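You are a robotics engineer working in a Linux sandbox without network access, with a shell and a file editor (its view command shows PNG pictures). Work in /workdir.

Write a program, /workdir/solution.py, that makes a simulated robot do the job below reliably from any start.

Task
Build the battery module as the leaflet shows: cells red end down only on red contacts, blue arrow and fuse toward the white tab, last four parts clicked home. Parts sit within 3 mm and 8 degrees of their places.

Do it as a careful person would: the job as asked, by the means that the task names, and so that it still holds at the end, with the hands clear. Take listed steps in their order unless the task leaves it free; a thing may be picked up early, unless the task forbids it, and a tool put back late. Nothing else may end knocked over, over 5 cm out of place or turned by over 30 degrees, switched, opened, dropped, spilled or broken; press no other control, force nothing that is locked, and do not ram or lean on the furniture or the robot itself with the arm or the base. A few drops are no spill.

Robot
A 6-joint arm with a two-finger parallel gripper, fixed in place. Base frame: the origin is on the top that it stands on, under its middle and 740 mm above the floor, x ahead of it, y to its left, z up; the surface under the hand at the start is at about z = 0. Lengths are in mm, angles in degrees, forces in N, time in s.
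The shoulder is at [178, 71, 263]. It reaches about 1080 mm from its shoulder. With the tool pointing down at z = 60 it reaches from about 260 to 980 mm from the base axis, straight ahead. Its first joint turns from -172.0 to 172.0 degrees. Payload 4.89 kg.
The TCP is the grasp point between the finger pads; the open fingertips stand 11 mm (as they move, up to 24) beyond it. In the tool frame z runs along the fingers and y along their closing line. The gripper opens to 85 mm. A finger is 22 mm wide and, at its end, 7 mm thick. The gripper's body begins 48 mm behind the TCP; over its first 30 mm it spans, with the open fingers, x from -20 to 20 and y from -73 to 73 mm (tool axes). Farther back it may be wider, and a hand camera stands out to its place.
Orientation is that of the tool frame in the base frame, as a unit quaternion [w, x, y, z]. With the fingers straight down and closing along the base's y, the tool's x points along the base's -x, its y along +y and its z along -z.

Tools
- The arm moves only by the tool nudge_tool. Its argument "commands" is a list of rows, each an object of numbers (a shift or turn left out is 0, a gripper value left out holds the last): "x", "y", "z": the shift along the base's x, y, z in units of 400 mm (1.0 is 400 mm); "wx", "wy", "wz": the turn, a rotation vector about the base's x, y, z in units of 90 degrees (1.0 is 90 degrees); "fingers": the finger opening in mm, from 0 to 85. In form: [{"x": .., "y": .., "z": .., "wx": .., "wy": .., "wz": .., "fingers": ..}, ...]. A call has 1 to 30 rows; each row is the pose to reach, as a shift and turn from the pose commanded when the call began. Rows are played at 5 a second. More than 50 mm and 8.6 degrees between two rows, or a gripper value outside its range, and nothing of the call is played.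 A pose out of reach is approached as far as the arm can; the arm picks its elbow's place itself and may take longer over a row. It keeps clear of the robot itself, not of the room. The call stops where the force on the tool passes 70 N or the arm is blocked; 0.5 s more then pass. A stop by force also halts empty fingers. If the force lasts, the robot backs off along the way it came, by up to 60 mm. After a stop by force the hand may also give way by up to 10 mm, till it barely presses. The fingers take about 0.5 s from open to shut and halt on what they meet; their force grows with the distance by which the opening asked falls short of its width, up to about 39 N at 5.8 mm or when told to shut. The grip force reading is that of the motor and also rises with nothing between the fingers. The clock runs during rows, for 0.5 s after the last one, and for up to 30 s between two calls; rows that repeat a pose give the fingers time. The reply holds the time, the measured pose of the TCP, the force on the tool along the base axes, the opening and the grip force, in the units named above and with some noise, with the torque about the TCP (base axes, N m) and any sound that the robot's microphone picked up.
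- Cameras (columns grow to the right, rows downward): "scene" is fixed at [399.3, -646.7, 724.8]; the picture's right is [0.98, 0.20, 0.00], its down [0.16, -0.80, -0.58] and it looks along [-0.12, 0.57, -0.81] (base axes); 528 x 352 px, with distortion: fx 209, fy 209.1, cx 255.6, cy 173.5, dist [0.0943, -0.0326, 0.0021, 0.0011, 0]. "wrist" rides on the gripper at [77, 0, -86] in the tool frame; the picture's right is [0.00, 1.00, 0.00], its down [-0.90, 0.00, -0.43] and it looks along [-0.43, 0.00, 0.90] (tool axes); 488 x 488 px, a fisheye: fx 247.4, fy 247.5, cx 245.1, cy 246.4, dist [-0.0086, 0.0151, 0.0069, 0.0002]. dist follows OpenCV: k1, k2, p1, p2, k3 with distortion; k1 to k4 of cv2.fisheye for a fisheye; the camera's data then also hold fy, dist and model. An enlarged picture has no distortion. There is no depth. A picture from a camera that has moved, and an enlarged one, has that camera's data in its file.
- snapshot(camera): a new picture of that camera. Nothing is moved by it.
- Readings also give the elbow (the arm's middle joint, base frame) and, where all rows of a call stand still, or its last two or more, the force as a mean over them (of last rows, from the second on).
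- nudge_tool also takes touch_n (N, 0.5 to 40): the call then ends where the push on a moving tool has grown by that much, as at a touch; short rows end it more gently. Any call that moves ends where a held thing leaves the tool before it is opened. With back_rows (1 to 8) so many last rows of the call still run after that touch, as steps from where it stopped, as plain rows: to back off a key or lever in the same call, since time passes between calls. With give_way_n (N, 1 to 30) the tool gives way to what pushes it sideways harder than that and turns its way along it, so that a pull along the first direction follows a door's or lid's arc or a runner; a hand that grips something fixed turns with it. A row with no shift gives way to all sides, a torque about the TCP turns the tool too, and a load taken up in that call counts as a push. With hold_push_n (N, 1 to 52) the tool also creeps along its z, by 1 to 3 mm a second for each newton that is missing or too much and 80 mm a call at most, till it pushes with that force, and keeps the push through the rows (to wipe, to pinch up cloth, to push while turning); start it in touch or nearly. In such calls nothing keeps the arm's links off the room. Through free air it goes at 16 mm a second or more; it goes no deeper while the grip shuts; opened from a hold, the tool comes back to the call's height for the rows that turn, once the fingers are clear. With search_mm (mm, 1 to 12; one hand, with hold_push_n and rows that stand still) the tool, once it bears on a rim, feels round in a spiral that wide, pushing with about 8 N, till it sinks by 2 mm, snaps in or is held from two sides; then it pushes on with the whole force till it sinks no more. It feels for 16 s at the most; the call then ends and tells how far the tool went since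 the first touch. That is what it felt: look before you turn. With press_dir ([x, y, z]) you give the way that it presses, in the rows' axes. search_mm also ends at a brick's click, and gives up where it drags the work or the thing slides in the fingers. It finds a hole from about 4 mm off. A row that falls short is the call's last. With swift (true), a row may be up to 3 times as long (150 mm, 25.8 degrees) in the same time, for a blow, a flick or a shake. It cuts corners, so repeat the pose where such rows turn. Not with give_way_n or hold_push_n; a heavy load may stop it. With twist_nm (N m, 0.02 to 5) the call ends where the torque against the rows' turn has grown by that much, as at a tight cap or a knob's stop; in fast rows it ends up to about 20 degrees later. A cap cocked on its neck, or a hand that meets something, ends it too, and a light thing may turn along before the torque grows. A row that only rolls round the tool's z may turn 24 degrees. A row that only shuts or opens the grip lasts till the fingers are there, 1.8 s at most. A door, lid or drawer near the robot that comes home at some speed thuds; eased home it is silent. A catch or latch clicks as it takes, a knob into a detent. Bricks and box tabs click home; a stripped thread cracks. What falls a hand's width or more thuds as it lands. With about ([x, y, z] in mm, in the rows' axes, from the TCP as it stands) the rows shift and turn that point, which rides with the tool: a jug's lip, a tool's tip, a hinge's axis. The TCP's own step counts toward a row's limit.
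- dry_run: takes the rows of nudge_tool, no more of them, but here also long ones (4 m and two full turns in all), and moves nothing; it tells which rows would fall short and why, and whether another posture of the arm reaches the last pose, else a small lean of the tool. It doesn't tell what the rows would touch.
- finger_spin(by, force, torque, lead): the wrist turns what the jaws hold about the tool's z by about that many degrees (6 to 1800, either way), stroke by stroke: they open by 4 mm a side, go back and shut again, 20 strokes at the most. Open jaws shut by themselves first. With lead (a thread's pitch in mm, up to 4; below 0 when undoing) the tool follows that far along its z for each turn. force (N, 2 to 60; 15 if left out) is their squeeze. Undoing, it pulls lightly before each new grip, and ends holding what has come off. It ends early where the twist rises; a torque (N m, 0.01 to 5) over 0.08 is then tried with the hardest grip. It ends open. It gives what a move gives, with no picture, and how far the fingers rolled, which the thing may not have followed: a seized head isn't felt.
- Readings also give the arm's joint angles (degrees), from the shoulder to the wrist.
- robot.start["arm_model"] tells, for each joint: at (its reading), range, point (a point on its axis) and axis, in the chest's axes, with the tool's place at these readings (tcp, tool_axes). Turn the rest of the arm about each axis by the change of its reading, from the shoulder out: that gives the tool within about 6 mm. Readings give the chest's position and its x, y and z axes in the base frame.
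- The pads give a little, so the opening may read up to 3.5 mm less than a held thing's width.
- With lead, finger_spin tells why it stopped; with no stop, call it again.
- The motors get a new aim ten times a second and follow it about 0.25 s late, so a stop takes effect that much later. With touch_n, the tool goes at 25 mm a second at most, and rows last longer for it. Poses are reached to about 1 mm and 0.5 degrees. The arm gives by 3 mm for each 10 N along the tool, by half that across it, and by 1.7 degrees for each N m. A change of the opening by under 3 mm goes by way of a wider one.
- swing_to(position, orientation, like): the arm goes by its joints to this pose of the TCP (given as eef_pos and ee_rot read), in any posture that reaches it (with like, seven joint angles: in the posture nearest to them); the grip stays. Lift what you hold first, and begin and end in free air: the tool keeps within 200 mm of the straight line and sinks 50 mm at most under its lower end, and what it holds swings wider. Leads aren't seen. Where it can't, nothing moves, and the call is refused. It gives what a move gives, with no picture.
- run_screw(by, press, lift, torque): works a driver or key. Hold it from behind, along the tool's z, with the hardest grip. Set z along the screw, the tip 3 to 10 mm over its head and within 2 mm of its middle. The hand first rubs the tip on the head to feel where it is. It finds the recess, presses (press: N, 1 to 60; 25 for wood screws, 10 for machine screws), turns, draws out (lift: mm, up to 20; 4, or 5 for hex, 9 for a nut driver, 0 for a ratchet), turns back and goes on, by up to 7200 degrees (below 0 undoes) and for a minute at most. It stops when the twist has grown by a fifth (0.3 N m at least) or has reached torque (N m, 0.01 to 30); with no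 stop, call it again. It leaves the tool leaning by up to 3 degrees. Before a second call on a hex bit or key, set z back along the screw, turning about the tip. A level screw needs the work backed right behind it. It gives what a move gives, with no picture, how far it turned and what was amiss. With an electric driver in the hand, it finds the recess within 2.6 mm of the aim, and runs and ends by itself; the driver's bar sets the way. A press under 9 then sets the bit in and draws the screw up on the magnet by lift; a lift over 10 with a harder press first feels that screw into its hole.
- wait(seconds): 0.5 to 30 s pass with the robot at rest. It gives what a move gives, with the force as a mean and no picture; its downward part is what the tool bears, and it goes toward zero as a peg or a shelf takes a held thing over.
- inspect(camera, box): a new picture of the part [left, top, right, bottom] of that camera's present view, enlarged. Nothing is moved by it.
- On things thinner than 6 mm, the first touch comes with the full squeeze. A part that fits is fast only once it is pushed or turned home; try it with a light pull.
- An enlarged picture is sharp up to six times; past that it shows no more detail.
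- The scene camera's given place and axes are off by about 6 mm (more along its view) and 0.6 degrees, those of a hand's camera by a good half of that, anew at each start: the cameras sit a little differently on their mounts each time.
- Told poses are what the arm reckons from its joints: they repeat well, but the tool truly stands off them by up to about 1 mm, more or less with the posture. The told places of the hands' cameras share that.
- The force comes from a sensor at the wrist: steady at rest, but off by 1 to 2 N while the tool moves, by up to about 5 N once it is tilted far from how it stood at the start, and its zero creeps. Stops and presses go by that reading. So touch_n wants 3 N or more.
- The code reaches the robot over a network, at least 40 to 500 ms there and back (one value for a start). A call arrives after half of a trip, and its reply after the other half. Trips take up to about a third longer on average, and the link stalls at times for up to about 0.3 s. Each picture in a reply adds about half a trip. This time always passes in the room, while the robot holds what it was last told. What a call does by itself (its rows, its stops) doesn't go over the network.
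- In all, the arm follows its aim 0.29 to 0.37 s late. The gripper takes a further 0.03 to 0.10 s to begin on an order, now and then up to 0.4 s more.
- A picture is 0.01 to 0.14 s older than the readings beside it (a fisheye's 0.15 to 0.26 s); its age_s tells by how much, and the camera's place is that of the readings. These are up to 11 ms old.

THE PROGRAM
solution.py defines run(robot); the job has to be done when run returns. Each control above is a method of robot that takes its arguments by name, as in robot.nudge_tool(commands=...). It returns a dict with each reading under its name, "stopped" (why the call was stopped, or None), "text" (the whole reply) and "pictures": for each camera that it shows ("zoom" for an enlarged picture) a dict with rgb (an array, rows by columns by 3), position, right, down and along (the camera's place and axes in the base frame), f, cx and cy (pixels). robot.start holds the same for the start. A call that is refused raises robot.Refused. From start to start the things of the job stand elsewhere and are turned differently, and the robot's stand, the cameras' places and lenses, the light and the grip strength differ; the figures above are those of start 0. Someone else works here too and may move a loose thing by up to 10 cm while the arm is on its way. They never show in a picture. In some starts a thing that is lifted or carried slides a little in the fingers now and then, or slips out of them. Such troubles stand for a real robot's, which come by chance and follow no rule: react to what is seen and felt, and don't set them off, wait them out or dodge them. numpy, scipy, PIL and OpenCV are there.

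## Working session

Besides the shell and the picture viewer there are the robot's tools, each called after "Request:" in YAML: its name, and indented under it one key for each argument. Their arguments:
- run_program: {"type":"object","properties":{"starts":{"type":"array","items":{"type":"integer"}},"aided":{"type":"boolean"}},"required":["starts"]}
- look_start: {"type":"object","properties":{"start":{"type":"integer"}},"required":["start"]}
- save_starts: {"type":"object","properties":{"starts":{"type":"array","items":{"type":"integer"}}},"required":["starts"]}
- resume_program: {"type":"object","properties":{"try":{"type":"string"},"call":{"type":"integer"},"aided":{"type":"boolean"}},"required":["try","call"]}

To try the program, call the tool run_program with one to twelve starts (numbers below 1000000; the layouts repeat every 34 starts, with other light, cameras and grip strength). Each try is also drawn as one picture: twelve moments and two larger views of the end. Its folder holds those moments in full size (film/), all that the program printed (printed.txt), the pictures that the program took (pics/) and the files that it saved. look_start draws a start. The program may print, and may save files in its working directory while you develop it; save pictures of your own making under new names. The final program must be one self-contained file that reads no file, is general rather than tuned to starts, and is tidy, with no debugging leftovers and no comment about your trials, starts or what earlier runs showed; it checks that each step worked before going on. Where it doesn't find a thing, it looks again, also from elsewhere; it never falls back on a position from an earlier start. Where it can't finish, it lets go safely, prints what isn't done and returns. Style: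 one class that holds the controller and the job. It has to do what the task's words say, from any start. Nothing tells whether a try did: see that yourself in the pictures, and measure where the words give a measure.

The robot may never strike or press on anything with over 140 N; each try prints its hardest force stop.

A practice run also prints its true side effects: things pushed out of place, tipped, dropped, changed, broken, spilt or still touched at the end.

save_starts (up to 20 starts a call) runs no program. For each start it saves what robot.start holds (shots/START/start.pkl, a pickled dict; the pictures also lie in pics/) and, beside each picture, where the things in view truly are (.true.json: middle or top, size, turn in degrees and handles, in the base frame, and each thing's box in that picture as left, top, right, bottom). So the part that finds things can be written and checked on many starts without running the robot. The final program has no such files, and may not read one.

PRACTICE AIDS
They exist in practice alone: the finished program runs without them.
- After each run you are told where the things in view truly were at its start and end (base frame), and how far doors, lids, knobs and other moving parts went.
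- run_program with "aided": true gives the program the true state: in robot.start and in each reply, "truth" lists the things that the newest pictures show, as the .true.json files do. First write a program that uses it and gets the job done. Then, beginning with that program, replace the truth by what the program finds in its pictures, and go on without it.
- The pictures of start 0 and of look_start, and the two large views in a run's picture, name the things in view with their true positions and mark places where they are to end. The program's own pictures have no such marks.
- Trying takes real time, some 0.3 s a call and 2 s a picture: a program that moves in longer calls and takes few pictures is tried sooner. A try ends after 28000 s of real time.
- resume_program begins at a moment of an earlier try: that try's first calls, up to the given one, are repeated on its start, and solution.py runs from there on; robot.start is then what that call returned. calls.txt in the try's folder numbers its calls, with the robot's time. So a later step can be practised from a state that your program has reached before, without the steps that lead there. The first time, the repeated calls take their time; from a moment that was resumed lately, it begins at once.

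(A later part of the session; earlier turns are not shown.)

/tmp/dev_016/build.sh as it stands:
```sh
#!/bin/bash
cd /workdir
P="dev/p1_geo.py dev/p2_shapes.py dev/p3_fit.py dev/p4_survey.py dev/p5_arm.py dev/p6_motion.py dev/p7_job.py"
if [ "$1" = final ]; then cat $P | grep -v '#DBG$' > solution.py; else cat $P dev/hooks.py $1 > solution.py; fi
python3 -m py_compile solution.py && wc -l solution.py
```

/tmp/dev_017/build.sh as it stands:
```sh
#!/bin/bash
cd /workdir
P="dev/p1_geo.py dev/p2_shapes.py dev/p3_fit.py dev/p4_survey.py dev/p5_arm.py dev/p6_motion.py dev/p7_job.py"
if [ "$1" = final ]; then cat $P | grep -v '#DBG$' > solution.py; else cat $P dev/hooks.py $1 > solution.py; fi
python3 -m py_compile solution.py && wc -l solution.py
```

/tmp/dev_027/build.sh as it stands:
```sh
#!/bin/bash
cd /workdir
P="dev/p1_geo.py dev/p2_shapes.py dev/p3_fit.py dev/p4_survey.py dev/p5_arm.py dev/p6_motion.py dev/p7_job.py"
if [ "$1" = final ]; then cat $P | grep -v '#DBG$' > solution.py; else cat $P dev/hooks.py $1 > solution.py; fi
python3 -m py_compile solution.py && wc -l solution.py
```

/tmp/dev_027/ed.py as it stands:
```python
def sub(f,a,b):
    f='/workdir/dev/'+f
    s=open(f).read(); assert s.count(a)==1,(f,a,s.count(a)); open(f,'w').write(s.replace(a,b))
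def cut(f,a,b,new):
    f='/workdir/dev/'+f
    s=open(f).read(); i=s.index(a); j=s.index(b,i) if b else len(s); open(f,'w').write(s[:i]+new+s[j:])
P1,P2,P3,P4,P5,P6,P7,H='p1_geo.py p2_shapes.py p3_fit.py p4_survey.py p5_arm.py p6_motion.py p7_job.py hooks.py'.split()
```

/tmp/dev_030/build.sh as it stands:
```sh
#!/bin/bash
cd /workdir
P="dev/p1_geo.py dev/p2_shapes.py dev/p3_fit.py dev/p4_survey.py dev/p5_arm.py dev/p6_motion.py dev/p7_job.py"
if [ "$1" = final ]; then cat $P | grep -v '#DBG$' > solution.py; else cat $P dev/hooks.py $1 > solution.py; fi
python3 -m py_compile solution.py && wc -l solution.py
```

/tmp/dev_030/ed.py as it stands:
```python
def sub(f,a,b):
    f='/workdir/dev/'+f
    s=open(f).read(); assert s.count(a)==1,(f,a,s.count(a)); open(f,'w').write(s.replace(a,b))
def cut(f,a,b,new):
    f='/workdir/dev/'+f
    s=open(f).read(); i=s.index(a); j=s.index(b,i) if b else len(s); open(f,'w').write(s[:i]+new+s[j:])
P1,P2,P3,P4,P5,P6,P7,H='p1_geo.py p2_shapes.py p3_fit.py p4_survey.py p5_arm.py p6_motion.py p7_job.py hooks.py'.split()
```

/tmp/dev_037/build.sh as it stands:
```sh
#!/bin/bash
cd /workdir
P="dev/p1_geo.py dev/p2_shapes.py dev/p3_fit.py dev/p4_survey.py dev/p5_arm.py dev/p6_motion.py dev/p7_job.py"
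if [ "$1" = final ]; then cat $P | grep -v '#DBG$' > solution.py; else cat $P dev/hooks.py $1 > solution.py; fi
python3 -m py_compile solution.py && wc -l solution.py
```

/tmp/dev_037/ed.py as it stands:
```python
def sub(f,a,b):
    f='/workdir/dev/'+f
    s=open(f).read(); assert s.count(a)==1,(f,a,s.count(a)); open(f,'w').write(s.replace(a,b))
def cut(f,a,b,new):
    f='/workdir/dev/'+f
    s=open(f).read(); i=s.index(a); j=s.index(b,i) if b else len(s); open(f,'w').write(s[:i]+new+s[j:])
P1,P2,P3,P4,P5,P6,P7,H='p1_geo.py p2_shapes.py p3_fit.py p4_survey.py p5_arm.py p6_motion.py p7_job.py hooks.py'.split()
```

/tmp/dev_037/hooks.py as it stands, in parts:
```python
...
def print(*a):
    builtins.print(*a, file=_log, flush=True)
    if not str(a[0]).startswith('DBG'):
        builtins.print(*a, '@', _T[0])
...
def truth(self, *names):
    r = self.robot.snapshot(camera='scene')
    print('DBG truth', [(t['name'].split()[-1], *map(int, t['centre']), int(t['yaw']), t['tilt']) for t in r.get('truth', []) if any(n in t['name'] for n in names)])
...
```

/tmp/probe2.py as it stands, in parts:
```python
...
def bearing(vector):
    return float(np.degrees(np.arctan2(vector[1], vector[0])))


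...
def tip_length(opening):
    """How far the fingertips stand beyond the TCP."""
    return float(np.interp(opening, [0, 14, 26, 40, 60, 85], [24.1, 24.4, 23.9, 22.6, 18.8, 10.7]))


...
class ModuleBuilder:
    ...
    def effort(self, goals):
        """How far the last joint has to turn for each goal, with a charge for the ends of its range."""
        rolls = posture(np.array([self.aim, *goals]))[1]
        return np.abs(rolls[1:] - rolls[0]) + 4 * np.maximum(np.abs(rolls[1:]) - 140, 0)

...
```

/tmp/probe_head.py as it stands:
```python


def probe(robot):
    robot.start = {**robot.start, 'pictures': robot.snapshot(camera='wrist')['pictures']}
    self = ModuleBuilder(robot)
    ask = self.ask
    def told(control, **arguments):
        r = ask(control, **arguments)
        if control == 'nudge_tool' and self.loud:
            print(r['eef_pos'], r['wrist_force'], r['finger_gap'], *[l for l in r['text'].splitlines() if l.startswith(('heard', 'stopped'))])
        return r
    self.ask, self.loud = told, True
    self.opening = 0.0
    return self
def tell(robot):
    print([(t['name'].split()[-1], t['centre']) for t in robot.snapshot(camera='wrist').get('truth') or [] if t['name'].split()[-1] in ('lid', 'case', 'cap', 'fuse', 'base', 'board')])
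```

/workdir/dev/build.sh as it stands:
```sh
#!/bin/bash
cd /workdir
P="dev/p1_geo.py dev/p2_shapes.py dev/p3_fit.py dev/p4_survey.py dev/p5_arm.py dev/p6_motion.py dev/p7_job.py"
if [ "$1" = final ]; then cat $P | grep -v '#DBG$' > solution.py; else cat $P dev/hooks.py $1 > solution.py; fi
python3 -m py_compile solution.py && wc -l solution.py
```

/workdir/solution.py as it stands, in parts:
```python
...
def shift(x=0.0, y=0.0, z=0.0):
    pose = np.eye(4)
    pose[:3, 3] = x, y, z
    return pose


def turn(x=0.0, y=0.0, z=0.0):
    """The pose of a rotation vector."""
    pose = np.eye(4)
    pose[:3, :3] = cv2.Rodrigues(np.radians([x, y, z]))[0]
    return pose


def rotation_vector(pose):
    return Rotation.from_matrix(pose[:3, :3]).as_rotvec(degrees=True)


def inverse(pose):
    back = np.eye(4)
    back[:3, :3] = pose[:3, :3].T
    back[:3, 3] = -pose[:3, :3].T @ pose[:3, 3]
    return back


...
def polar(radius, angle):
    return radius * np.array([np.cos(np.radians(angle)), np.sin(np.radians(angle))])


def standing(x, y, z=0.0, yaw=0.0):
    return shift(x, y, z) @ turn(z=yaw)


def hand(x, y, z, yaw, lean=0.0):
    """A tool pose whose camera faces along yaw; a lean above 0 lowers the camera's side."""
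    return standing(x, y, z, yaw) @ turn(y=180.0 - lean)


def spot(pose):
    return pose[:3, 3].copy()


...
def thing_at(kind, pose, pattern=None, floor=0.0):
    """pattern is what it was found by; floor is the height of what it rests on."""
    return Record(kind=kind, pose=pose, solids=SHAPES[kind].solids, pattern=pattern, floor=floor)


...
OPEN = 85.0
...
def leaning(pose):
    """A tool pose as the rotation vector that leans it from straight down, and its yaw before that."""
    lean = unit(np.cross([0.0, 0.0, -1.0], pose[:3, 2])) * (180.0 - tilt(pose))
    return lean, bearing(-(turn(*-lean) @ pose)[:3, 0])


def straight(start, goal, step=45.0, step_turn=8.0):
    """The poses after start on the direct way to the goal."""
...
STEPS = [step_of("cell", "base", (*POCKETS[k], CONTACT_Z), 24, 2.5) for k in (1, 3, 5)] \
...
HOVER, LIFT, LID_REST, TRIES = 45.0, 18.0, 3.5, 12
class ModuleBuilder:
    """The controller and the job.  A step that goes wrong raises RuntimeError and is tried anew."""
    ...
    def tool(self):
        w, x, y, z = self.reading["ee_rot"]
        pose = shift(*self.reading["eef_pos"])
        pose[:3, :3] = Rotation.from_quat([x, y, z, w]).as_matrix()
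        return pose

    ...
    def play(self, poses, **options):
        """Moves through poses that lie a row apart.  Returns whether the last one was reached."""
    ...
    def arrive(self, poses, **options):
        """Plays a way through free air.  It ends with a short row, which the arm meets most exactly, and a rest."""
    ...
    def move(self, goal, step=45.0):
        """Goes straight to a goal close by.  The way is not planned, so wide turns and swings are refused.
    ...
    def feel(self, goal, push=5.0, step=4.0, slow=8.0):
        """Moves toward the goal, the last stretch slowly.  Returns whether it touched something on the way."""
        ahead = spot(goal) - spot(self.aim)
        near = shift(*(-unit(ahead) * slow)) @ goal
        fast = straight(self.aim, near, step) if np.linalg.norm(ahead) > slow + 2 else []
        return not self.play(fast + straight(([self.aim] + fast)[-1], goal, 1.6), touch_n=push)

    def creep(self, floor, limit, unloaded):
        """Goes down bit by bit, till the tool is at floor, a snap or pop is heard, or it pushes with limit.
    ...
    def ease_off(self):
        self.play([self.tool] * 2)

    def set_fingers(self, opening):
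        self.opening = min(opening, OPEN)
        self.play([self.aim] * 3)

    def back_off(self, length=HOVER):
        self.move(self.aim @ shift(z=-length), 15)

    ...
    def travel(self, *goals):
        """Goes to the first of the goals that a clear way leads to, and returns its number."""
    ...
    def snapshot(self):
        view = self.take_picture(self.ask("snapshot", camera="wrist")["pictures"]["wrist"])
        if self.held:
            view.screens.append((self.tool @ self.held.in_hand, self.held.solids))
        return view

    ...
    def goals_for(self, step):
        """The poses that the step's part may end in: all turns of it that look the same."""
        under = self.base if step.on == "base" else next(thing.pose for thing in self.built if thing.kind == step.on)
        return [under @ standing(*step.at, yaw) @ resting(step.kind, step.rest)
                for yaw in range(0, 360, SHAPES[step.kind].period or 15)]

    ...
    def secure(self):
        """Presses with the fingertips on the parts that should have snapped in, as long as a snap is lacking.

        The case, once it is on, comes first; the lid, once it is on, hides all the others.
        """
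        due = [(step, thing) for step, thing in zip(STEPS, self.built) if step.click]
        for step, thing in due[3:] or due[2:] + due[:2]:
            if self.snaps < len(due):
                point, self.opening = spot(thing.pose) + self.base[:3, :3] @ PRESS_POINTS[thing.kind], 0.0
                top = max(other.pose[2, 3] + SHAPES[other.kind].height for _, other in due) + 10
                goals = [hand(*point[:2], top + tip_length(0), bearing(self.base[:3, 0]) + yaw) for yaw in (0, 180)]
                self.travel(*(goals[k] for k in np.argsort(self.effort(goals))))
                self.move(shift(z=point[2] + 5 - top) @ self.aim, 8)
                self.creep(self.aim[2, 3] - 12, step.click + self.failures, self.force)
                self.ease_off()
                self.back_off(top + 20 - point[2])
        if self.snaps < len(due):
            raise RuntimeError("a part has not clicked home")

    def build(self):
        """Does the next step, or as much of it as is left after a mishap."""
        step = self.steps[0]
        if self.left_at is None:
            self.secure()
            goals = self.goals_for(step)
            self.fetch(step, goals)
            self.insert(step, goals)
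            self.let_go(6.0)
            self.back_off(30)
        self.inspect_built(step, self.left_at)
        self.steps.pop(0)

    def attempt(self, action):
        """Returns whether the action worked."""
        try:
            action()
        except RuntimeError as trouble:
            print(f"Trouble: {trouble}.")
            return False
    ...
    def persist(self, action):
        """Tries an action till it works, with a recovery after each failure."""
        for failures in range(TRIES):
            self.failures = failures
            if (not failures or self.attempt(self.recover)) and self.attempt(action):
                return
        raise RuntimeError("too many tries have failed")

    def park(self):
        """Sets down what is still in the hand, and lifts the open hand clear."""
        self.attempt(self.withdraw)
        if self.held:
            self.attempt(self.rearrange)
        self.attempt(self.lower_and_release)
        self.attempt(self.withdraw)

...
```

Request:
resume_program:
  try: "040_start425"
  call: 547
  aided: true

```text
start 425: the program ran to its end; ended at 814 s after 13 calls; force stops 0; side effects: module lid is still touched; picture: runs/047_start425/film.png
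truly, at the start (base frame, mm): green battery cell middle [969.0, -346.0, 33.0], turned 103.0 degrees; green battery cell middle [843.0, -228.0, 39.0], turned 147.0 degrees; green battery cell middle [791.0, -232.0, 39.0], turned 170.0 degrees; green battery cell middle [555.0, -394.0, 33.0], turned -143.0 degrees; green battery cell middle [866.0, -171.0, 39.0], turned -144.0 degrees; green battery cell middle [814.0, -174.0, 39.0], turned -121.0 degrees; green battery cell middle [740.0, -75.0, 33.0], turned 82.0 degrees; bus plate middle [578.0, -92.0, 27.0], turned -29.0 degrees; spacer sleeve middle [589.0, -457.0, 13.0], turned -90.0 degrees; guard board middle [354.0, -55.0, 10.0], turned 110.0 degrees; retainer cap middle [479.0, -125.0, 9.0], turned 165.0 degrees; orange fuse middle [368.0, -145.0, 5.0], turned -123.0 degrees; module case middle [757.0, -382.0, 68.0], turned 155.0 degrees; module lid middle [182.0, -315.0, 7.0], turned 129.0 degrees
truly, at the end (base frame, mm): module case middle [550.0, -260.0, 97.0], turned 156.0 degrees; module lid middle [550.0, -260.0, 166.0], turned 180.0 degrees; contact base middle [550.0, -257.0, 22.0], turned 180.0 degrees; board rest middle [400.0, -310.0, 5.0], turned 180.0 degrees; fuse block middle [295.0, -245.0, 9.0], turned 180.0 degrees; cell rack middle [816.0, -202.0, 9.0], turned -176.0 degrees; module leaflet middle [559.0, -614.0, 133.0], turned 176.0 degrees
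[551.4, -260.5, 221.7] [-0.7, -0.7, -0.8] 0.0
[550.3, -260.6, 215.6] [-0.9, 0.0, -0.9] 17.9
[550.4, -260.7, 185.9] [-0.3, -1.2, -0.8] 17.9
[550.5, -260.7, 185.8] [-0.2, -0.9, 2.0] 6.0
[550.5, -260.7, 185.9] [-0.2, -0.9, -0.1] 6.0
[550.4, -260.6, 187.0] [-0.5, -1.4, -0.2] 6.0
[550.4, -261.0, 187.7] [-0.7, -1.1, -1.8] 6.0
[550.3, -260.7, 188.4] [-1.0, 0.1, -1.1] 6.0
[550.3, -259.9, 189.0] [-0.7, -0.4, -1.6] 6.0
[550.5, -259.8, 189.8] [-0.8, -0.5, -1.3] 6.0
[550.5, -259.8, 190.4] [-0.8, -0.3, -1.9] 6.0
[('case', [550.0, -260.0, 97.0]), ('lid', [550.0, -260.0, 166.0]), ('base', [550.0, -257.0, 22.0])]
```

```bash
cd /workdir && grep -n '"case"\|"lid"' /tmp/final_v1.py | sed -n 1,30p | cut -c1-200; cp /tmp/final_v1.py solution.py && cat /tmp/probe_head.py >> solution.py && cat >> solution.py <<'EOF'
def run(robot):
    self = probe(robot)
    self.back_off(30)
    goal = shift(550.5, -260.3, 215) @ turn(x=180)
    self.opening = 18
    self.arrive(straight(self.aim, goal, 20))
    self.move(shift(z=-29.5) @ goal, 8)
    self.set_fingers(0)
    print('press, gripped')
    self.creep(170, 20, self.force)
    self.ease_off()
    tell(robot)
    if self.snaps < 1:
        print('lift and press')
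        self.play(straight(self.aim, shift(z=7) @ self.aim, 2))
        self.creep(170, 26, self.force)
        self.ease_off()
        tell(robot)
EOF
```

```text
165:    "case": shape_of([disc(42.8, 0, 136)], [circle(41.4, 136), circle(41.4, 0)], 4.0),
166:    "lid": shape_of([disc(40.6, 0, 6, drawn=False), disc(43, 6, 14)],
178:LYING = {"cell": (13.0, 32.5), "fuse": (4.5, 22.5), "sleeve": (16.0, 13.0), "cap": (12.5, 9.0), "case": (43.0, 68.0)}
179:REVERSIBLE = ("sleeve", "case")
240:    ("case", UP): [pinch((*polar(41.5, a), 118), 3, 12, 0, (a + 90, a - 90), spares=(14,)) for a in ALL_ROUND],
241:    ("case", SIDE): [makeshift((x, y, 42), 5, 11, 0, ACROSS, (28, 35, 45), spares=(16,), charge=charge)
243:    ("lid", UP): [pinch((0, 0, 10), 5.6, 4, 5, ENDWISE)]
712:    pattern_of("case", 80, ("black", 130, ring(0, 36), 0.8), ("dark", 68, ring(0, 40), 0.95),
731:    pattern_of("lid", 80, ("dark", 9, ring(0, 39), 0.95), ("open", 9, ring(49, 58), 0.85)),
743:    pattern_of("case", 80, ("dark", 68, patch(-60, 60, -27, 27), 0.85), ("dark", 45, patch(-60, 60, -36, 36), 0.85),
844:    if (kind, rest_of(pose)) == ("case", SIDE):
963:       step_of("case", "base", (0, 0, RIM_Z), 133, 4, click=26),
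964:       step_of("lid", "case", (0, 0, 129.5), 14, 4, clear=14, click=26)]
965:PRESS_POINTS = {"cap": (0, 0, 18), "fuse": (0, 0, 33), "case": (0, 42, 136), "lid": (0, 0, 14)}
1104:            if thing.kind in ("cell", "case") and rest_of(thing.pose) != SIDE:
1298:        views, needed = list(views), {"cell", "case", *(step.kind for step in self.steps[:1])}
1353:        if support < 0.8 and (thing.kind, rest) != ("case", UP):
1365:        span = 40.0 if (thing.kind, rest_of(thing.pose)) == ("case", SIDE) else 15.0
1382:        if (thing.kind, rest_of(thing.pose)) == ("case", SIDE):
1388:        shape, prints, screens = SHAPES["case"], np.zeros(2), self.screens_near(case)
1399:            case.pose = case.pose @ resting("case", DOWN)
1527:        if kind == "case" and rest_of(raised) == UP:
1628:        if step.kind == "case":
1642:        elif step.kind == "case":
1671:                self.creep(tool[2, 3] - 6, LID_REST if step.kind == "lid" else step.click, unloaded)
1725:        under = next((other for other in self.built if other.kind == step.on and step.on != "case"), None)
```

Request:
resume_program:
  try: "040_start425"
  call: 547
  aided: true

```text
start 425: the program ran to its end; ended at 844 s after 45 calls; force stops 0; side effects: module lid is still touched; picture: runs/048_start425/film.png
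truly, at the start (base frame, mm): green battery cell middle [969.0, -346.0, 33.0], turned 103.0 degrees; green battery cell middle [843.0, -228.0, 39.0], turned 147.0 degrees; green battery cell middle [791.0, -232.0, 39.0], turned 170.0 degrees; green battery cell middle [555.0, -394.0, 33.0], turned -143.0 degrees; green battery cell middle [866.0, -171.0, 39.0], turned -144.0 degrees; green battery cell middle [814.0, -174.0, 39.0], turned -121.0 degrees; green battery cell middle [740.0, -75.0, 33.0], turned 82.0 degrees; bus plate middle [578.0, -92.0, 27.0], turned -29.0 degrees; spacer sleeve middle [589.0, -457.0, 13.0], turned -90.0 degrees; guard board middle [354.0, -55.0, 10.0], turned 110.0 degrees; retainer cap middle [479.0, -125.0, 9.0], turned 165.0 degrees; orange fuse middle [368.0, -145.0, 5.0], turned -123.0 degrees; module case middle [757.0, -382.0, 68.0], turned 155.0 degrees; module lid middle [182.0, -315.0, 7.0], turned 129.0 degrees
truly, at the end (base frame, mm): module case middle [551.0, -260.0, 92.0], turned 156.0 degrees; module lid middle [551.0, -260.0, 161.0], turned -180.0 degrees; contact base middle [550.0, -257.0, 22.0], turned 180.0 degrees; board rest middle [400.0, -310.0, 5.0], turned 180.0 degrees; fuse block middle [295.0, -245.0, 9.0], turned 180.0 degrees; cell rack middle [816.0, -202.0, 9.0], turned -176.0 degrees; module leaflet middle [559.0, -614.0, 133.0], turned 176.0 degrees
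[551.3, -260.4, 222.4] [-0.7, -0.3, -0.6] 0.0
[550.3, -260.4, 214.7] [-0.9, 0.0, -0.9] 17.9
[550.3, -260.3, 185.8] [-0.2, -1.2, -0.5] 17.9
[550.4, -260.4, 186.0] [-0.4, -1.0, 0.0] 6.0
press, gripped
[550.5, -260.5, 186.0] [-0.6, -0.5, 1.8] 6.0
[550.6, -260.6, 185.9] [-1.0, -0.1, 5.0] 6.0
[550.7, -260.6, 185.9] [-1.4, 0.4, 7.0] 6.0
[550.7, -260.3, 185.9] [-1.5, -1.7, 7.1] 6.0
[550.3, -260.6, 185.9] [-0.5, 1.1, 9.9] 6.0
[550.6, -260.4, 185.9] [-2.3, 0.8, 11.5] 6.0
[550.3, -260.3, 185.9] [-0.5, 0.0, 13.7] 6.0
[550.3, -260.3, 185.9] [-0.2, -0.1, 13.7] 6.0
[550.2, -260.3, 185.8] [-0.3, 0.1, 16.0] 6.0
[550.1, -260.0, 185.8] [-0.2, -1.5, 17.5] 6.0
[550.4, -260.0, 185.8] [-0.9, -1.3, 20.0] 6.0
[550.4, -260.3, 185.7] [-1.2, 0.6, 21.9] 6.0
[550.2, -260.4, 186.0] [-0.9, -0.3, 0.1] 6.0
[('case', [551.0, -260.0, 92.0]), ('lid', [550.0, -260.0, 161.0]), ('base', [550.0, -257.0, 22.0])]
lift and press
[550.0, -260.4, 192.3] [-0.9, -1.5, -2.2] 6.0
[549.8, -260.3, 191.0] [-0.2, -1.5, -1.6] 6.0
[549.8, -260.3, 190.7] [-0.4, -0.9, -2.1] 6.0
[550.1, -260.2, 190.1] [-0.8, -0.6, -1.6] 6.0
[549.7, -260.5, 188.7] [-1.7, -1.2, -1.0] 6.0
[549.7, -260.5, 188.7] [-1.5, -1.1, -1.2] 6.0
[549.8, -260.4, 187.4] [-1.7, -1.1, -1.5] 6.0
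[549.8, -260.5, 187.2] [-1.3, -1.4, -1.0] 6.0
[550.5, -260.5, 186.8] [-1.6, -0.2, 1.9] 6.0
[550.4, -260.5, 186.8] [-1.0, -0.4, 1.9] 6.0
[550.5, -260.6, 185.8] [-0.6, -0.3, 2.4] 6.0
[550.7, -260.2, 185.7] [-1.0, -1.8, 3.9] 6.0
[550.9, -260.5, 185.7] [-2.0, -0.6, 6.7] 6.0
[550.5, -260.3, 185.7] [-0.3, -1.0, 8.2] 6.0
[550.5, -260.3, 185.6] [-0.5, -1.3, 8.2] 6.0
[550.8, -260.2, 185.6] [-1.5, -0.9, 11.0] 6.0
[550.7, -260.2, 185.6] [-0.4, -0.7, 13.2] 6.0
[551.1, -260.0, 185.5] [-2.6, -0.4, 16.2] 6.0
[551.0, -260.1, 185.5] [-2.1, -0.1, 18.0] 6.0
[550.8, -259.7, 185.5] [-1.3, -2.2, 17.8] 6.0
[550.9, -260.0, 185.5] [-2.1, -0.1, 20.6] 6.0
[551.0, -259.8, 185.4] [-2.1, -1.0, 22.7] 6.0
[551.0, -259.8, 185.4] [-1.9, -1.2, 22.6] 6.0
[550.6, -259.7, 185.4] [0.3, -1.0, 24.8] 6.0
[550.2, -260.1, 185.8] [-1.2, -0.9, 0.0] 6.0
[('case', [551.0, -260.0, 92.0]), ('lid', [551.0, -260.0, 161.0]), ('base', [550.0, -257.0, 22.0])]
```

```bash
cd /workdir && cp /tmp/final_v1.py solution.py && cat /tmp/probe_head.py >> solution.py && cat >> solution.py <<'EOF'
def run(robot):
    self = probe(robot)
    print('unload straight up')
    for k in range(7):
        self.play([shift(z=0.8) @ self.aim])
    self.loud = False
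    self.aim = self.tool
    self.back_off(30)
    goal = shift(550.5, -260.3, 215) @ turn(x=180)
    self.opening = 18
    self.arrive(straight(self.aim, goal, 20))
    self.move(shift(z=-29.5) @ goal, 8)
    self.loud = True
    self.set_fingers(0)
    print('side')
    for k in range(14):
        self.play([shift(x=0.3) @ self.aim])
        if self.snaps:
            break
    tell(robot)
EOF
```

```text
(no output)
```

Request:
resume_program:
  try: "040_start425"
  call: 546
  aided: true

```text
start 425: the program ran to its end; ended at 825 s after 27 calls; force stops 0; side effects: module lid is still touched; picture: runs/049_start425/film.png
truly, at the start (base frame, mm): green battery cell middle [969.0, -346.0, 33.0], turned 103.0 degrees; green battery cell middle [843.0, -228.0, 39.0], turned 147.0 degrees; green battery cell middle [791.0, -232.0, 39.0], turned 170.0 degrees; green battery cell middle [555.0, -394.0, 33.0], turned -143.0 degrees; green battery cell middle [866.0, -171.0, 39.0], turned -144.0 degrees; green battery cell middle [814.0, -174.0, 39.0], turned -121.0 degrees; green battery cell middle [740.0, -75.0, 33.0], turned 82.0 degrees; bus plate middle [578.0, -92.0, 27.0], turned -29.0 degrees; spacer sleeve middle [589.0, -457.0, 13.0], turned -90.0 degrees; guard board middle [354.0, -55.0, 10.0], turned 110.0 degrees; retainer cap middle [479.0, -125.0, 9.0], turned 165.0 degrees; orange fuse middle [368.0, -145.0, 5.0], turned -123.0 degrees; module case middle [757.0, -382.0, 68.0], turned 155.0 degrees; module lid middle [182.0, -315.0, 7.0], turned 129.0 degrees
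truly, at the end (base frame, mm): module case middle [552.0, -260.0, 93.0], turned 157.0 degrees; module lid middle [553.0, -260.0, 162.0], turned -180.0 degrees; contact base middle [551.0, -257.0, 23.0], turned 180.0 degrees; board rest middle [400.0, -310.0, 5.0], turned 180.0 degrees; fuse block middle [295.0, -245.0, 9.0], turned 180.0 degrees; cell rack middle [816.0, -202.0, 9.0], turned -176.0 degrees; module leaflet middle [559.0, -614.0, 133.0], turned 176.0 degrees
unload straight up
[551.2, -260.7, 192.1] [0.4, 1.9, 11.1] 0.0
[551.2, -260.7, 192.1] [0.2, 2.0, 11.4] 0.0
[551.2, -260.7, 192.1] [0.2, 1.6, 9.3] 0.0
[551.1, -260.7, 192.1] [0.5, 0.7, 7.1] 0.0
[550.9, -260.7, 192.2] [0.6, 1.1, 5.1] 0.0
[550.9, -260.7, 192.2] [0.9, 0.7, 5.1] 0.0
[550.5, -260.7, 192.2] [0.9, 0.4, 2.4] 0.0
[550.7, -260.7, 185.6] [-0.3, 0.2, 0.6] 6.0
side
[550.7, -260.7, 185.6] [0.1, 0.1, 0.9] 6.0
[551.3, -260.4, 185.4] [-2.4, -1.1, 0.6] 6.0
[551.4, -260.3, 185.4] [-2.1, -0.8, 0.3] 6.0
[551.5, -260.3, 185.4] [-1.9, -0.9, -0.2] 6.0
[551.9, -260.4, 185.6] [-2.5, -0.5, 0.0] 6.0
[551.9, -260.3, 185.6] [-2.4, -0.4, -0.1] 6.0
[552.3, -260.2, 185.7] [-3.0, -0.9, -0.2] 6.0
[552.6, -260.1, 185.8] [-3.3, -1.2, -0.2] 6.0
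[552.8, -259.9, 185.8] [-3.6, -1.9, -0.3] 6.0
[552.8, -260.0, 185.8] [-3.5, -2.1, 0.2] 6.0
[552.8, -259.9, 185.8] [-3.7, -1.6, -0.1] 6.0
[553.8, -259.7, 186.0] [-5.9, -1.2, 0.9] 6.0
[553.8, -259.7, 186.0] [-6.0, -1.0, 1.0] 6.0
[553.8, -259.7, 186.0] [-5.6, -0.9, 0.8] 6.0
[('case', [552.0, -260.0, 93.0]), ('lid', [553.0, -260.0, 162.0]), ('base', [551.0, -257.0, 23.0])]
```

```bash
cd /workdir && cp /tmp/final_v1.py solution.py && cat /tmp/probe_head.py >> solution.py && cat >> solution.py <<'EOF'
def run(robot):
    self = probe(robot)
    self.loud = False
    for k in range(9):
        self.play([shift(z=0.8) @ self.aim])
    self.aim = self.tool
    for cycle in range(30):
        self.move(shift(z=6) @ self.aim, 8)
        self.move(shift(551.0, -260.6, 196) @ shift(*-spot(self.aim)) @ self.aim, 8)
        zero = self.force
        self.creep(180, 13, zero)
        before, step = self.force - zero, spot(self.tool) - spot(self.aim)
        turn_ = rotation_vector(self.tool @ inverse(self.aim))
        self.ease_off()
        print(cycle, before.round(1), step.round(1), turn_.round(2), (self.force - zero).round(1), self.snaps)
        if self.snaps:
            break
    tell(robot)
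EOF
```

```text
(no output)
```

Request:
resume_program:
  try: "040_start425"
  call: 546
  aided: true

```text
start 425: the program ran to its end; ended at 1023 s after 223 calls; force stops 0; side effects: module lid is still touched; picture: runs/050_start425/film.png
truly, at the start (base frame, mm): green battery cell middle [969.0, -346.0, 33.0], turned 103.0 degrees; green battery cell middle [843.0, -228.0, 39.0], turned 147.0 degrees; green battery cell middle [791.0, -232.0, 39.0], turned 170.0 degrees; green battery cell middle [555.0, -394.0, 33.0], turned -143.0 degrees; green battery cell middle [866.0, -171.0, 39.0], turned -144.0 degrees; green battery cell middle [814.0, -174.0, 39.0], turned -121.0 degrees; green battery cell middle [740.0, -75.0, 33.0], turned 82.0 degrees; bus plate middle [578.0, -92.0, 27.0], turned -29.0 degrees; spacer sleeve middle [589.0, -457.0, 13.0], turned -90.0 degrees; guard board middle [354.0, -55.0, 10.0], turned 110.0 degrees; retainer cap middle [479.0, -125.0, 9.0], turned 165.0 degrees; orange fuse middle [368.0, -145.0, 5.0], turned -123.0 degrees; module case middle [757.0, -382.0, 68.0], turned 155.0 degrees; module lid middle [182.0, -315.0, 7.0], turned 129.0 degrees
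truly, at the end (base frame, mm): module case middle [551.0, -260.0, 92.0], turned 157.0 degrees; module lid middle [551.0, -260.0, 161.0], turned -180.0 degrees; contact base middle [551.0, -257.0, 22.0], turned 180.0 degrees; board rest middle [400.0, -310.0, 5.0], turned 180.0 degrees; fuse block middle [295.0, -245.0, 9.0], turned 180.0 degrees; cell rack middle [816.0, -202.0, 9.0], turned -176.0 degrees; module leaflet middle [559.0, -614.0, 133.0], turned 176.0 degrees
0 [-0.4  0.9 14.8] [ 0.5 -0.4  6.7] [-0.24 -0.24  0.  ] [-0.4 -0.2  0.6] 0
1 [ 0.1  2.  14.5] [ 0.4 -0.7  5.8] [ 0.   -0.32  0.  ] [-0.1  0.   1.6] 0
2 [ 0.4  0.4 14.5] [ 0.7 -0.7  5.7] [-0.08 -0.08 -0.  ] [-0.5  0.4  0.6] 0
3 [-1.4  0.9 13.9] [ 0.2 -0.5  5.2] [-0.08 -0.08 -0.  ] [ 0.1 -0.5  2.7] 0
4 [ 0.4  0.1 14.1] [ 0.4 -0.8  6.3] [-0.08 -0.24  0.  ] [ 0.4 -0.3 -0.5] 0
5 [-0.6  1.1 14.2] [ 0.1 -1.1  6.1] [-0.08 -0.08 -0.  ] [ 0.4  0.7 -0.3] 0
6 [-0.7  0.7 14.1] [ 0.6 -1.1  6.2] [-0.32 -0.16 -0.  ] [-0.1  0.9  1.4] 0
7 [-1.1  0.8 15.1] [ 0.7 -0.6  6.3] [-0.16 -0.   -0.  ] [-0.1  0.8  2.3] 0
8 [-2.  -0.1 13.7] [ 1.  -0.5  6.4] [-0.08 -0.08 -0.  ] [-0.7 -0.4  0.6] 0
9 [-1.2 -0.3 13.9] [ 0.7 -0.7  5.6] [-0.16 -0.16  0.  ] [-0.5 -0.1  1.6] 0
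10 [-0.1  0.9 14.2] [0.2 0.  6. ] [-0.08 -0.24  0.  ] [ 0.5 -0.1  0. ] 0
11 [-1.2 -0.4 16.4] [ 0.5 -0.1  7. ] [-0.16 -0.16 -0.  ] [-0.1 -0.5 -0.3] 0
12 [-1.1  0.  13.5] [0.8 0.2 4.9] [-0.16 -0.   -0.  ] [ 0.  -0.3  1.4] 0
13 [-0.7  0.6 10.4] [ 0.5 -0.5  4.5] [-0.08  0.08  0.08] [0.3 0.4 1.5] -1
[('case', [551.0, -260.0, 92.0]), ('lid', [551.0, -260.0, 161.0]), ('base', [551.0, -257.0, 22.0])]
```

```bash
cd /workdir && grep -n "^def tip_length" -A6 /tmp/final_v1.py; grep -n "^def hand_points\|^HAND\|^OPEN" /tmp/final_v1.py; cp /tmp/final_v1.py solution.py && cat /tmp/probe_head.py >> solution.py && cat >> solution.py <<'EOF'
def run(robot):
    self = probe(robot)
    self.back_off(30)
    yaw = leaning(self.aim)[1]
    over = hand(*(np.array([550.5, -260.5]) - polar(27, yaw)), 200, yaw)
    self.opening = 85
    self.arrive(straight(self.aim, over, 20))
    print('down', self.feel(shift(z=-54) @ over, 4.0))
    self.aim = self.tool
    zero = self.force
    self.set_fingers(74)
    tell(robot)
    self.creep(130, 20, zero)
    self.ease_off()
    self.set_fingers(85)
    self.back_off(50)
    tell(robot)
EOF
```

```text
792:def tip_length(opening):
793-    """How far the fingertips stand beyond the TCP."""
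794-    return float(np.interp(opening, [0, 14, 26, 40, 60, 85], [24.1, 24.4, 23.9, 22.6, 18.8, 10.7]))
795-
796-
797-def finger_solids(opening):
798-    tip, inner = tip_length(opening), max(opening, 0.0) / 2
788:OPEN = 85.0
```

Request:
resume_program:
  try: "040_start425"
  call: 547
  aided: true

```text
start 425: the program ran to its end; ended at 840 s after 37 calls; force stops 0; side effects: none; picture: runs/051_start425/film.png
truly, at the start (base frame, mm): green battery cell middle [969.0, -346.0, 33.0], turned 103.0 degrees; green battery cell middle [843.0, -228.0, 39.0], turned 147.0 degrees; green battery cell middle [791.0, -232.0, 39.0], turned 170.0 degrees; green battery cell middle [555.0, -394.0, 33.0], turned -143.0 degrees; green battery cell middle [866.0, -171.0, 39.0], turned -144.0 degrees; green battery cell middle [814.0, -174.0, 39.0], turned -121.0 degrees; green battery cell middle [740.0, -75.0, 33.0], turned 82.0 degrees; bus plate middle [578.0, -92.0, 27.0], turned -29.0 degrees; spacer sleeve middle [589.0, -457.0, 13.0], turned -90.0 degrees; guard board middle [354.0, -55.0, 10.0], turned 110.0 degrees; retainer cap middle [479.0, -125.0, 9.0], turned 165.0 degrees; orange fuse middle [368.0, -145.0, 5.0], turned -123.0 degrees; module case middle [757.0, -382.0, 68.0], turned 155.0 degrees; module lid middle [182.0, -315.0, 7.0], turned 129.0 degrees
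truly, at the end (base frame, mm): module case middle [550.0, -261.0, 92.0], turned 157.0 degrees; module lid middle [550.0, -260.0, 161.0], turned -179.0 degrees; contact base middle [550.0, -257.0, 22.0], turned -180.0 degrees; board rest middle [400.0, -310.0, 5.0], turned 180.0 degrees; fuse block middle [295.0, -245.0, 9.0], turned 180.0 degrees; cell rack middle [816.0, -202.0, 9.0], turned -176.0 degrees; module leaflet middle [559.0, -614.0, 133.0], turned 176.0 degrees
[551.4, -260.5, 221.7] [-0.7, -0.7, -0.8] 0.0
[549.4, -234.1, 200.4] [-0.9, -1.4, 0.2] 85.2
[551.1, -233.5, 146.4] [-0.3, -0.7, -0.1] 85.2
down False
[550.9, -233.2, 146.8] [-1.1, 0.6, 2.7] 78.8 heard: snap
[('case', [551.0, -261.0, 92.0]), ('lid', [551.0, -261.0, 161.0]), ('base', [550.0, -257.0, 22.0])]
[551.0, -233.1, 146.8] [-1.7, 0.7, 5.0] 78.8
[551.0, -233.1, 146.8] [-1.5, 0.7, 5.1] 78.8
[550.8, -232.6, 146.9] [-2.1, -1.0, 7.1] 78.8
[550.4, -230.8, 143.8] [0.1, 3.1, 2.7] 76.0
[549.9, -230.8, 143.3] [1.1, 3.0, 3.1] 76.0
[550.2, -230.0, 142.3] [-0.2, 1.7, 2.8] 75.7
[550.3, -229.5, 141.2] [-0.1, 0.8, 2.1] 75.1
[550.3, -229.6, 141.1] [-0.1, 1.6, 2.2] 75.1
[550.4, -229.4, 139.6] [-1.2, 0.1, -0.7] 74.8 stopped in row 1: the held thing left the tool; the commanded pose is now the measured one
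[550.4, -229.3, 139.2] [-0.4, 1.0, 0.7] 74.8
[550.4, -229.0, 139.0] [-0.9, 0.6, 1.5] 74.8
[550.5, -229.1, 138.7] [-1.4, 0.7, 4.1] 74.8
[550.5, -229.1, 138.7] [-1.0, 0.9, 4.0] 74.8
[550.1, -228.8, 138.3] [-0.1, -1.2, 5.4] 75.1
[550.5, -229.1, 138.2] [-1.5, 0.5, 6.9] 75.1
[550.3, -228.8, 137.5] [-0.1, 0.3, 7.4] 75.7
[550.3, -228.7, 137.5] [-0.2, 0.1, 7.3] 75.7
[550.4, -228.3, 137.1] [-1.3, -0.3, 10.1] 76.0
[550.1, -228.2, 136.8] [-0.5, -0.6, 10.9] 76.4
[550.2, -228.6, 136.2] [-1.2, 1.8, 13.9] 76.4
[550.0, -228.3, 135.8] [-0.4, 0.9, 13.4] 76.8
[550.0, -228.2, 135.7] [0.0, 0.7, 13.8] 76.8
[550.2, -227.7, 135.4] [-0.7, -0.3, 14.5] 77.2
[550.3, -227.9, 135.0] [-1.1, 2.0, 17.6] 77.6
[550.3, -227.5, 134.5] [-1.3, 1.1, 17.2] 77.6
[550.3, -227.2, 134.4] [-1.4, 0.3, 18.0] 78.0
[550.4, -227.0, 134.3] [-1.5, 0.3, 20.3] 78.0
[550.3, -227.1, 135.3] [-0.7, 0.4, 2.5] 76.4
[550.4, -227.1, 134.3] [-0.7, 0.0, -1.3] 85.2
[550.0, -226.5, 184.5] [-0.9, 0.3, -0.7] 85.2
[('case', [550.0, -261.0, 92.0]), ('lid', [550.0, -260.0, 161.0]), ('base', [550.0, -257.0, 22.0])]
```

```bash
cd /workdir && cp -r dev /tmp/dev_040 && python3 - <<'EOF'
exec(open('/workdir/dev/ed.py').read())
sub(P7, '''        The case, once it is on, comes first; the lid, once it is on, hides all the others.
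''', '''        The case, once it is on, comes first; the lid, once it is on, hides all but the case's wall.
''')
sub(P7, '''                self.back_off(top + 20 - point[2])
        if self.snaps < len(due):
            raise RuntimeError("a part has not clicked home")
''', '''                self.back_off(top + 20 - point[2])
        if due[3:] and self.snaps < len(due):
            self.clasp_case(spot(self.built[-1].pose))
        if self.snaps < len(due):
            raise RuntimeError("a part has not clicked home")

    def clasp_case(self, lid):
        """Pushes the case home by its wall, below the lid at that place; a push on the lid does not snap it in.

        The case is wider than the open fingers, so they clasp it off its middle.
        """
        self.opening, snaps = OPEN, self.snaps
        yaws = leaning(self.aim)[1] + 40.0 * self.failures + np.array([0, 90, -90, 180])
        self.travel(*(hand(*(lid[:2] - polar(27, yaw)), lid[2] + HOVER, yaw) for yaw in yaws))
        if not self.feel(shift(z=-HOVER - 8) @ self.aim, 4.0):
            unloaded = self.force
            self.set_fingers(74)
            if self.snaps == snaps:
                self.creep(self.tool[2, 3] - 3, 8.0, unloaded)
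                self.ease_off()
            self.set_fingers(OPEN)
        self.back_off(lid[2] + HOVER - self.aim[2, 3])
''')
EOF
cat > dev/x_425.py <<'EOF'


def run(robot):
    robot.start = {**robot.start, 'pictures': robot.snapshot(camera='wrist')['pictures']}
    self = ModuleBuilder(robot)
    self.base = standing(550.3, -260.4, 0, 90)
    for step in STEPS:
        self.built.append(thing_at(step.kind, self.goals_for(step)[0]))
    self.steps, self.snaps, self.opening = [], 3, 0.0
    self.back_off(30)
    self.persist(self.secure)
    print('snaps', self.snaps)
    self.park()
    truth(self, 'lid', 'case', 'base')
EOF
dev/build.sh dev/x_425.py; sed -n '/def travel/,/def effort/p' solution.py; sed -n '/def way_to/,/def travel/p' solution.py
```

```text
1962 solution.py
    def travel(self, *goals):
        """Goes to the first of the goals that a clear way leads to, and returns its number."""
        for wary, (number, goal) in itertools.product((True, False), enumerate(goals[:6])):
            way = self.way_to(goal, wary)
            if way is not None:
                if number or not wary: print('DBG travel option', number, wary)  #DBG
                self.arrive(way)
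                return number
        print('DBG no way', spot(self.aim), [spot(g) for g in goals[:3]], self.free_room([self.aim, *goals[:6]]))  #DBG
        raise RuntimeError("there is no clear way")

    def effort(self, goals):
    def way_to(self, goal, wary):
        """The lowest clear way: out and up, round the first joint, and down and in."""
        start = self.aim
        needed = np.clip(self.free_room([start, goal]).min() - 0.15, -9.0, 1.0 if wary else 0.7)
        lowest, far, checks = min(start[2, 3], goal[2, 3]), apart(start, goal) > 120, 0
        options = itertools.product(range(0, 400, 25), (0, 80, 160), (400, 30))
        for rise, bulge, slant in sorted(options, key=lambda option: option[0] + option[1]):
            up, down = (way_up(pose, lowest + rise, slant) for pose in (start, goal))
            crossing = swing_round(up[-1], down[-1], bulge)
            if self.free_room(crossing, far and wary).min() < (1.0 if rise or far else needed):
                continue
            way = joined(up) + crossing + joined(down[::-1])
            if self.free_room(joined([start] + way, 16.0)).min() >= needed:
                if self.in_reach(way):
                    return way
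                checks += 1
                print('DBG dry run falls short', rise, bulge, spot(goal))  #DBG
                if checks == 8:
                    break
        return None

    def travel(self, *goals):
```

Request:
resume_program:
  try: "040_start425"
  call: 547
  aided: true

```text
start 425: the program ran to its end; ended at 841 s after 39 calls; force stops 0; side effects: none; picture: runs/052_start425/film.png
truly, at the start (base frame, mm): green battery cell middle [969.0, -346.0, 33.0], turned 103.0 degrees; green battery cell middle [843.0, -228.0, 39.0], turned 147.0 degrees; green battery cell middle [791.0, -232.0, 39.0], turned 170.0 degrees; green battery cell middle [555.0, -394.0, 33.0], turned -143.0 degrees; green battery cell middle [866.0, -171.0, 39.0], turned -144.0 degrees; green battery cell middle [814.0, -174.0, 39.0], turned -121.0 degrees; green battery cell middle [740.0, -75.0, 33.0], turned 82.0 degrees; bus plate middle [578.0, -92.0, 27.0], turned -29.0 degrees; spacer sleeve middle [589.0, -457.0, 13.0], turned -90.0 degrees; guard board middle [354.0, -55.0, 10.0], turned 110.0 degrees; retainer cap middle [479.0, -125.0, 9.0], turned 165.0 degrees; orange fuse middle [368.0, -145.0, 5.0], turned -123.0 degrees; module case middle [757.0, -382.0, 68.0], turned 155.0 degrees; module lid middle [182.0, -315.0, 7.0], turned 129.0 degrees
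truly, at the end (base frame, mm): module case middle [550.0, -261.0, 92.0], turned 156.0 degrees; module lid middle [550.0, -261.0, 161.0], turned -180.0 degrees; contact base middle [550.0, -257.0, 22.0], turned 180.0 degrees; board rest middle [400.0, -310.0, 5.0], turned 180.0 degrees; fuse block middle [295.0, -245.0, 9.0], turned 180.0 degrees; cell rack middle [816.0, -202.0, 9.0], turned -176.0 degrees; module leaflet middle [559.0, -614.0, 133.0], turned 176.0 degrees
snaps 4 @ 837.1
```

```bash
cd /workdir && cat $(ls -d runs/*_start425 | tail -1)/log.txt | cut -c1-200 | tail -22
```

```text
DBG creep 7.8 [ 0.2  1.  -0.8]
DBG creep 7.4 [-0.2  0.7  0.1]
DBG creep 7.3 [-0.3  0.5  2. ]
DBG creep 7.3 [-0.6 -1.5  3.8]
DBG creep 7.3 [-0.4 -0.1  4.8]
DBG creep 7.3 [-1.1  1.5  6.8]
DBG creep 7.2 [0.1 0.  7.9]
DBG creep 7.2 [-1.4  1.6 11.1]
DBG creep 7.2 [-0.3  0.4 10.7]
DBG creep 7.2 [ 0.6  0.5 12.9]
DBG creep 7.1 [ 0.4  1.1 15.4]
DBG creep 7.1 [-1.7  0.9 17.1]
DBG creep 7.1 [-0.8 -0.7 18.4]
DBG creep 7.1 [-1.   0.2 19.3]
DBG creep 7.1 [-1.   1.3 21.4]
DBG creep 7.0 [-1.5 -0.6 24.1]
DBG creep 7.0 [ 0.2  0.  26. ]
DBG creep 7.0 [ 0.2 -0.3 25.4]
DBG creep 7.0 [ 0.7  2.4 28.5]
DBG heard: snap 4 nudge_tool
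snaps 4
DBG truth [('case', 550, -261, 92, 156, 0), ('lid', 550, -261, 161, -180, 0), ('base', 550, -257, 22, 180, 0)]
```

```bash
cd /workdir && cat > dev/x_wiggle.py <<'EOF'


def wiggle(self, load):
    point, self.opening = spot(self.built[-1].pose) + [0, 0, 14], 0.0
    goals = [hand(*point[:2], point[2] + 10 + tip_length(0), bearing(self.base[:3, 0]) + yaw) for yaw in (0, 180)]
    self.travel(*(goals[k] for k in np.argsort(self.effort(goals))))
    self.move(shift(z=-5) @ self.aim, 8)
    snaps, zero = self.snaps, self.force
    self.creep(self.aim[2, 3] - 12, load, zero)
    centre = self.aim
    for k in range(24):
        if self.snaps < snaps:
            break
        snaps = self.snaps
        self.play([shift(*polar(0.8 + 0.08 * k, 137 * k)) @ centre])
        print('DBG wiggle', k, self.force - zero)
    self.ease_off()
    self.back_off(30)
    print('wiggled at', load, 'snaps', self.snaps)
EOF
cat dev/x_wiggle.py > /tmp/x.py; sed 's/    self.back_off(30)/    self.opening = 12.0; self.back_off(30); wiggle(self, 6)/' dev/x_425.py >> /tmp/x.py; dev/build.sh /tmp/x.py
```

```text
1981 solution.py
```

Request:
resume_program:
  try: "040_start425"
  call: 525
  aided: true

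```text
start 425: the program ran to its end; ended at 816 s after 40 calls; force stops 0; side effects: none; picture: runs/053_start425/film.png
truly, at the start (base frame, mm): green battery cell middle [969.0, -346.0, 33.0], turned 103.0 degrees; green battery cell middle [843.0, -228.0, 39.0], turned 147.0 degrees; green battery cell middle [791.0, -232.0, 39.0], turned 170.0 degrees; green battery cell middle [555.0, -394.0, 33.0], turned -143.0 degrees; green battery cell middle [866.0, -171.0, 39.0], turned -144.0 degrees; green battery cell middle [814.0, -174.0, 39.0], turned -121.0 degrees; green battery cell middle [740.0, -75.0, 33.0], turned 82.0 degrees; bus plate middle [578.0, -92.0, 27.0], turned -29.0 degrees; spacer sleeve middle [589.0, -457.0, 13.0], turned -90.0 degrees; guard board middle [354.0, -55.0, 10.0], turned 110.0 degrees; retainer cap middle [479.0, -125.0, 9.0], turned 165.0 degrees; orange fuse middle [368.0, -145.0, 5.0], turned -123.0 degrees; module case middle [757.0, -382.0, 68.0], turned 155.0 degrees; module lid middle [182.0, -315.0, 7.0], turned 129.0 degrees
truly, at the end (base frame, mm): module case middle [550.0, -260.0, 92.0], turned 157.0 degrees; module lid middle [550.0, -261.0, 162.0], turned -180.0 degrees; contact base middle [550.0, -257.0, 22.0], turned -180.0 degrees; board rest middle [400.0, -310.0, 5.0], turned 180.0 degrees; fuse block middle [295.0, -245.0, 9.0], turned 180.0 degrees; cell rack middle [816.0, -202.0, 9.0], turned -176.0 degrees; module leaflet middle [559.0, -614.0, 133.0], turned 176.0 degrees
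wiggled at 6 snaps 4 @ 811.9
snaps 4 @ 811.9
```

```bash
cd /workdir && cat $(ls -d runs/*_start425 | tail -1)/log.txt | cut -c1-200 | tail -70
```

```text
DBG creep 11.3 [-0.7  0.4  1. ]
DBG creep 10.0 [0.2 0.8 1.1]
DBG creep 9.9 [ 0.1 -0.1  1.1]
DBG creep 9.0 [-0.5  0.2  0.7]
DBG creep 8.9 [-0.5  0.2  3.2]
DBG creep 8.8 [-0.4  0.5  6.2]
DBG wiggle 0 [-0.2  0.4  6.1]
DBG wiggle 1 [0.6 0.7 5.4]
DBG wiggle 2 [-0.7  1.7  5.4]
DBG wiggle 3 [-0.6 -0.4  5.1]
DBG wiggle 4 [1.5 0.3 5. ]
DBG wiggle 5 [-1.8  0.3  5.9]
DBG wiggle 6 [-0.3 -1.6  4.5]
DBG wiggle 7 [0.5 1.1 4.2]
DBG wiggle 8 [-1.5 -1.   5.1]
DBG wiggle 9 [0.8 0.1 5.2]
DBG wiggle 10 [-0.4  2.   5.5]
DBG wiggle 11 [ 0.1 -1.6  5. ]
DBG wiggle 12 [1.  0.8 4.6]
DBG wiggle 13 [-1.3 -0.2  5.6]
DBG wiggle 14 [ 1.3 -0.1  4.9]
DBG wiggle 15 [0.1 2.  5.8]
DBG wiggle 16 [-1.4 -1.3  5. ]
DBG wiggle 17 [2.5 0.9 5.2]
DBG wiggle 18 [-0.9  0.6  5.3]
DBG wiggle 19 [ 0.  -2.3  4.5]
DBG wiggle 20 [2.4 2.6 4.4]
DBG wiggle 21 [-2.4 -0.3  5.6]
DBG wiggle 22 [ 2.1 -1.9  4.5]
DBG wiggle 23 [-0.6  2.3  5.2]
DBG heard: snap 4 nudge_tool
wiggled at 6 snaps 4
snaps 4
DBG truth [('case', 550, -260, 92, 157, 0), ('lid', 550, -261, 162, -180, 0), ('base', 550, -257, 22, -180, 0)]
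```

```bash
cd /workdir && cat dev/x_wiggle.py > /tmp/x.py; sed 's/    self.back_off(30)/    self.snaps = 4; self.play(straight(self.aim, shift(z=8) @ self.aim, 0.8)); self.aim = self.tool; self.back_off(30); wiggle(self, 18)/' dev/x_425.py >> /tmp/x.py; dev/build.sh /tmp/x.py
```

```text
1981 solution.py
```

Request:
resume_program:
  try: "040_start425"
  call: 546
  aided: true

```text
start 425: the program ran to its end; ended at 869 s after 66 calls; force stops 0; side effects: none; picture: runs/054_start425/film.png
truly, at the start (base frame, mm): green battery cell middle [969.0, -346.0, 33.0], turned 103.0 degrees; green battery cell middle [843.0, -228.0, 39.0], turned 147.0 degrees; green battery cell middle [791.0, -232.0, 39.0], turned 170.0 degrees; green battery cell middle [555.0, -394.0, 33.0], turned -143.0 degrees; green battery cell middle [866.0, -171.0, 39.0], turned -144.0 degrees; green battery cell middle [814.0, -174.0, 39.0], turned -121.0 degrees; green battery cell middle [740.0, -75.0, 33.0], turned 82.0 degrees; bus plate middle [578.0, -92.0, 27.0], turned -29.0 degrees; spacer sleeve middle [589.0, -457.0, 13.0], turned -90.0 degrees; guard board middle [354.0, -55.0, 10.0], turned 110.0 degrees; retainer cap middle [479.0, -125.0, 9.0], turned 165.0 degrees; orange fuse middle [368.0, -145.0, 5.0], turned -123.0 degrees; module case middle [757.0, -382.0, 68.0], turned 155.0 degrees; module lid middle [182.0, -315.0, 7.0], turned 129.0 degrees
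truly, at the end (base frame, mm): module case middle [550.0, -260.0, 92.0], turned 156.0 degrees; module lid middle [550.0, -260.0, 161.0], turned 180.0 degrees; contact base middle [550.0, -257.0, 22.0], turned 180.0 degrees; board rest middle [400.0, -310.0, 5.0], turned 180.0 degrees; fuse block middle [295.0, -245.0, 9.0], turned 180.0 degrees; cell rack middle [816.0, -202.0, 9.0], turned -176.0 degrees; module leaflet middle [559.0, -614.0, 133.0], turned 176.0 degrees
wiggled at 18 snaps 3 @ 828.0
snaps 4 @ 864.8
```

```bash
cd /workdir && grep -v "DBG creep" $(ls -d runs/*_start425 | tail -1)/log.txt | cut -c1-200 | tail -40
```

```text
DBG wiggle 0 [-2.3 -0.4 19.9]
DBG wiggle 1 [-0.9 -1.6 19.8]
DBG wiggle 2 [-0.6  1.3 19.2]
DBG wiggle 3 [-2.7 -1.4 20. ]
DBG wiggle 4 [ 0.9 -0.5 20.2]
DBG heard: pop 3 nudge_tool
DBG wiggle 5 [-3.2  2.  20.8]
wiggled at 18 snaps 3
DBG heard: snap 4 nudge_tool
snaps 4
DBG truth [('case', 550, -260, 92, 156, 0), ('lid', 550, -260, 161, 180, 0), ('base', 550, -257, 22, 180, 0)]
```

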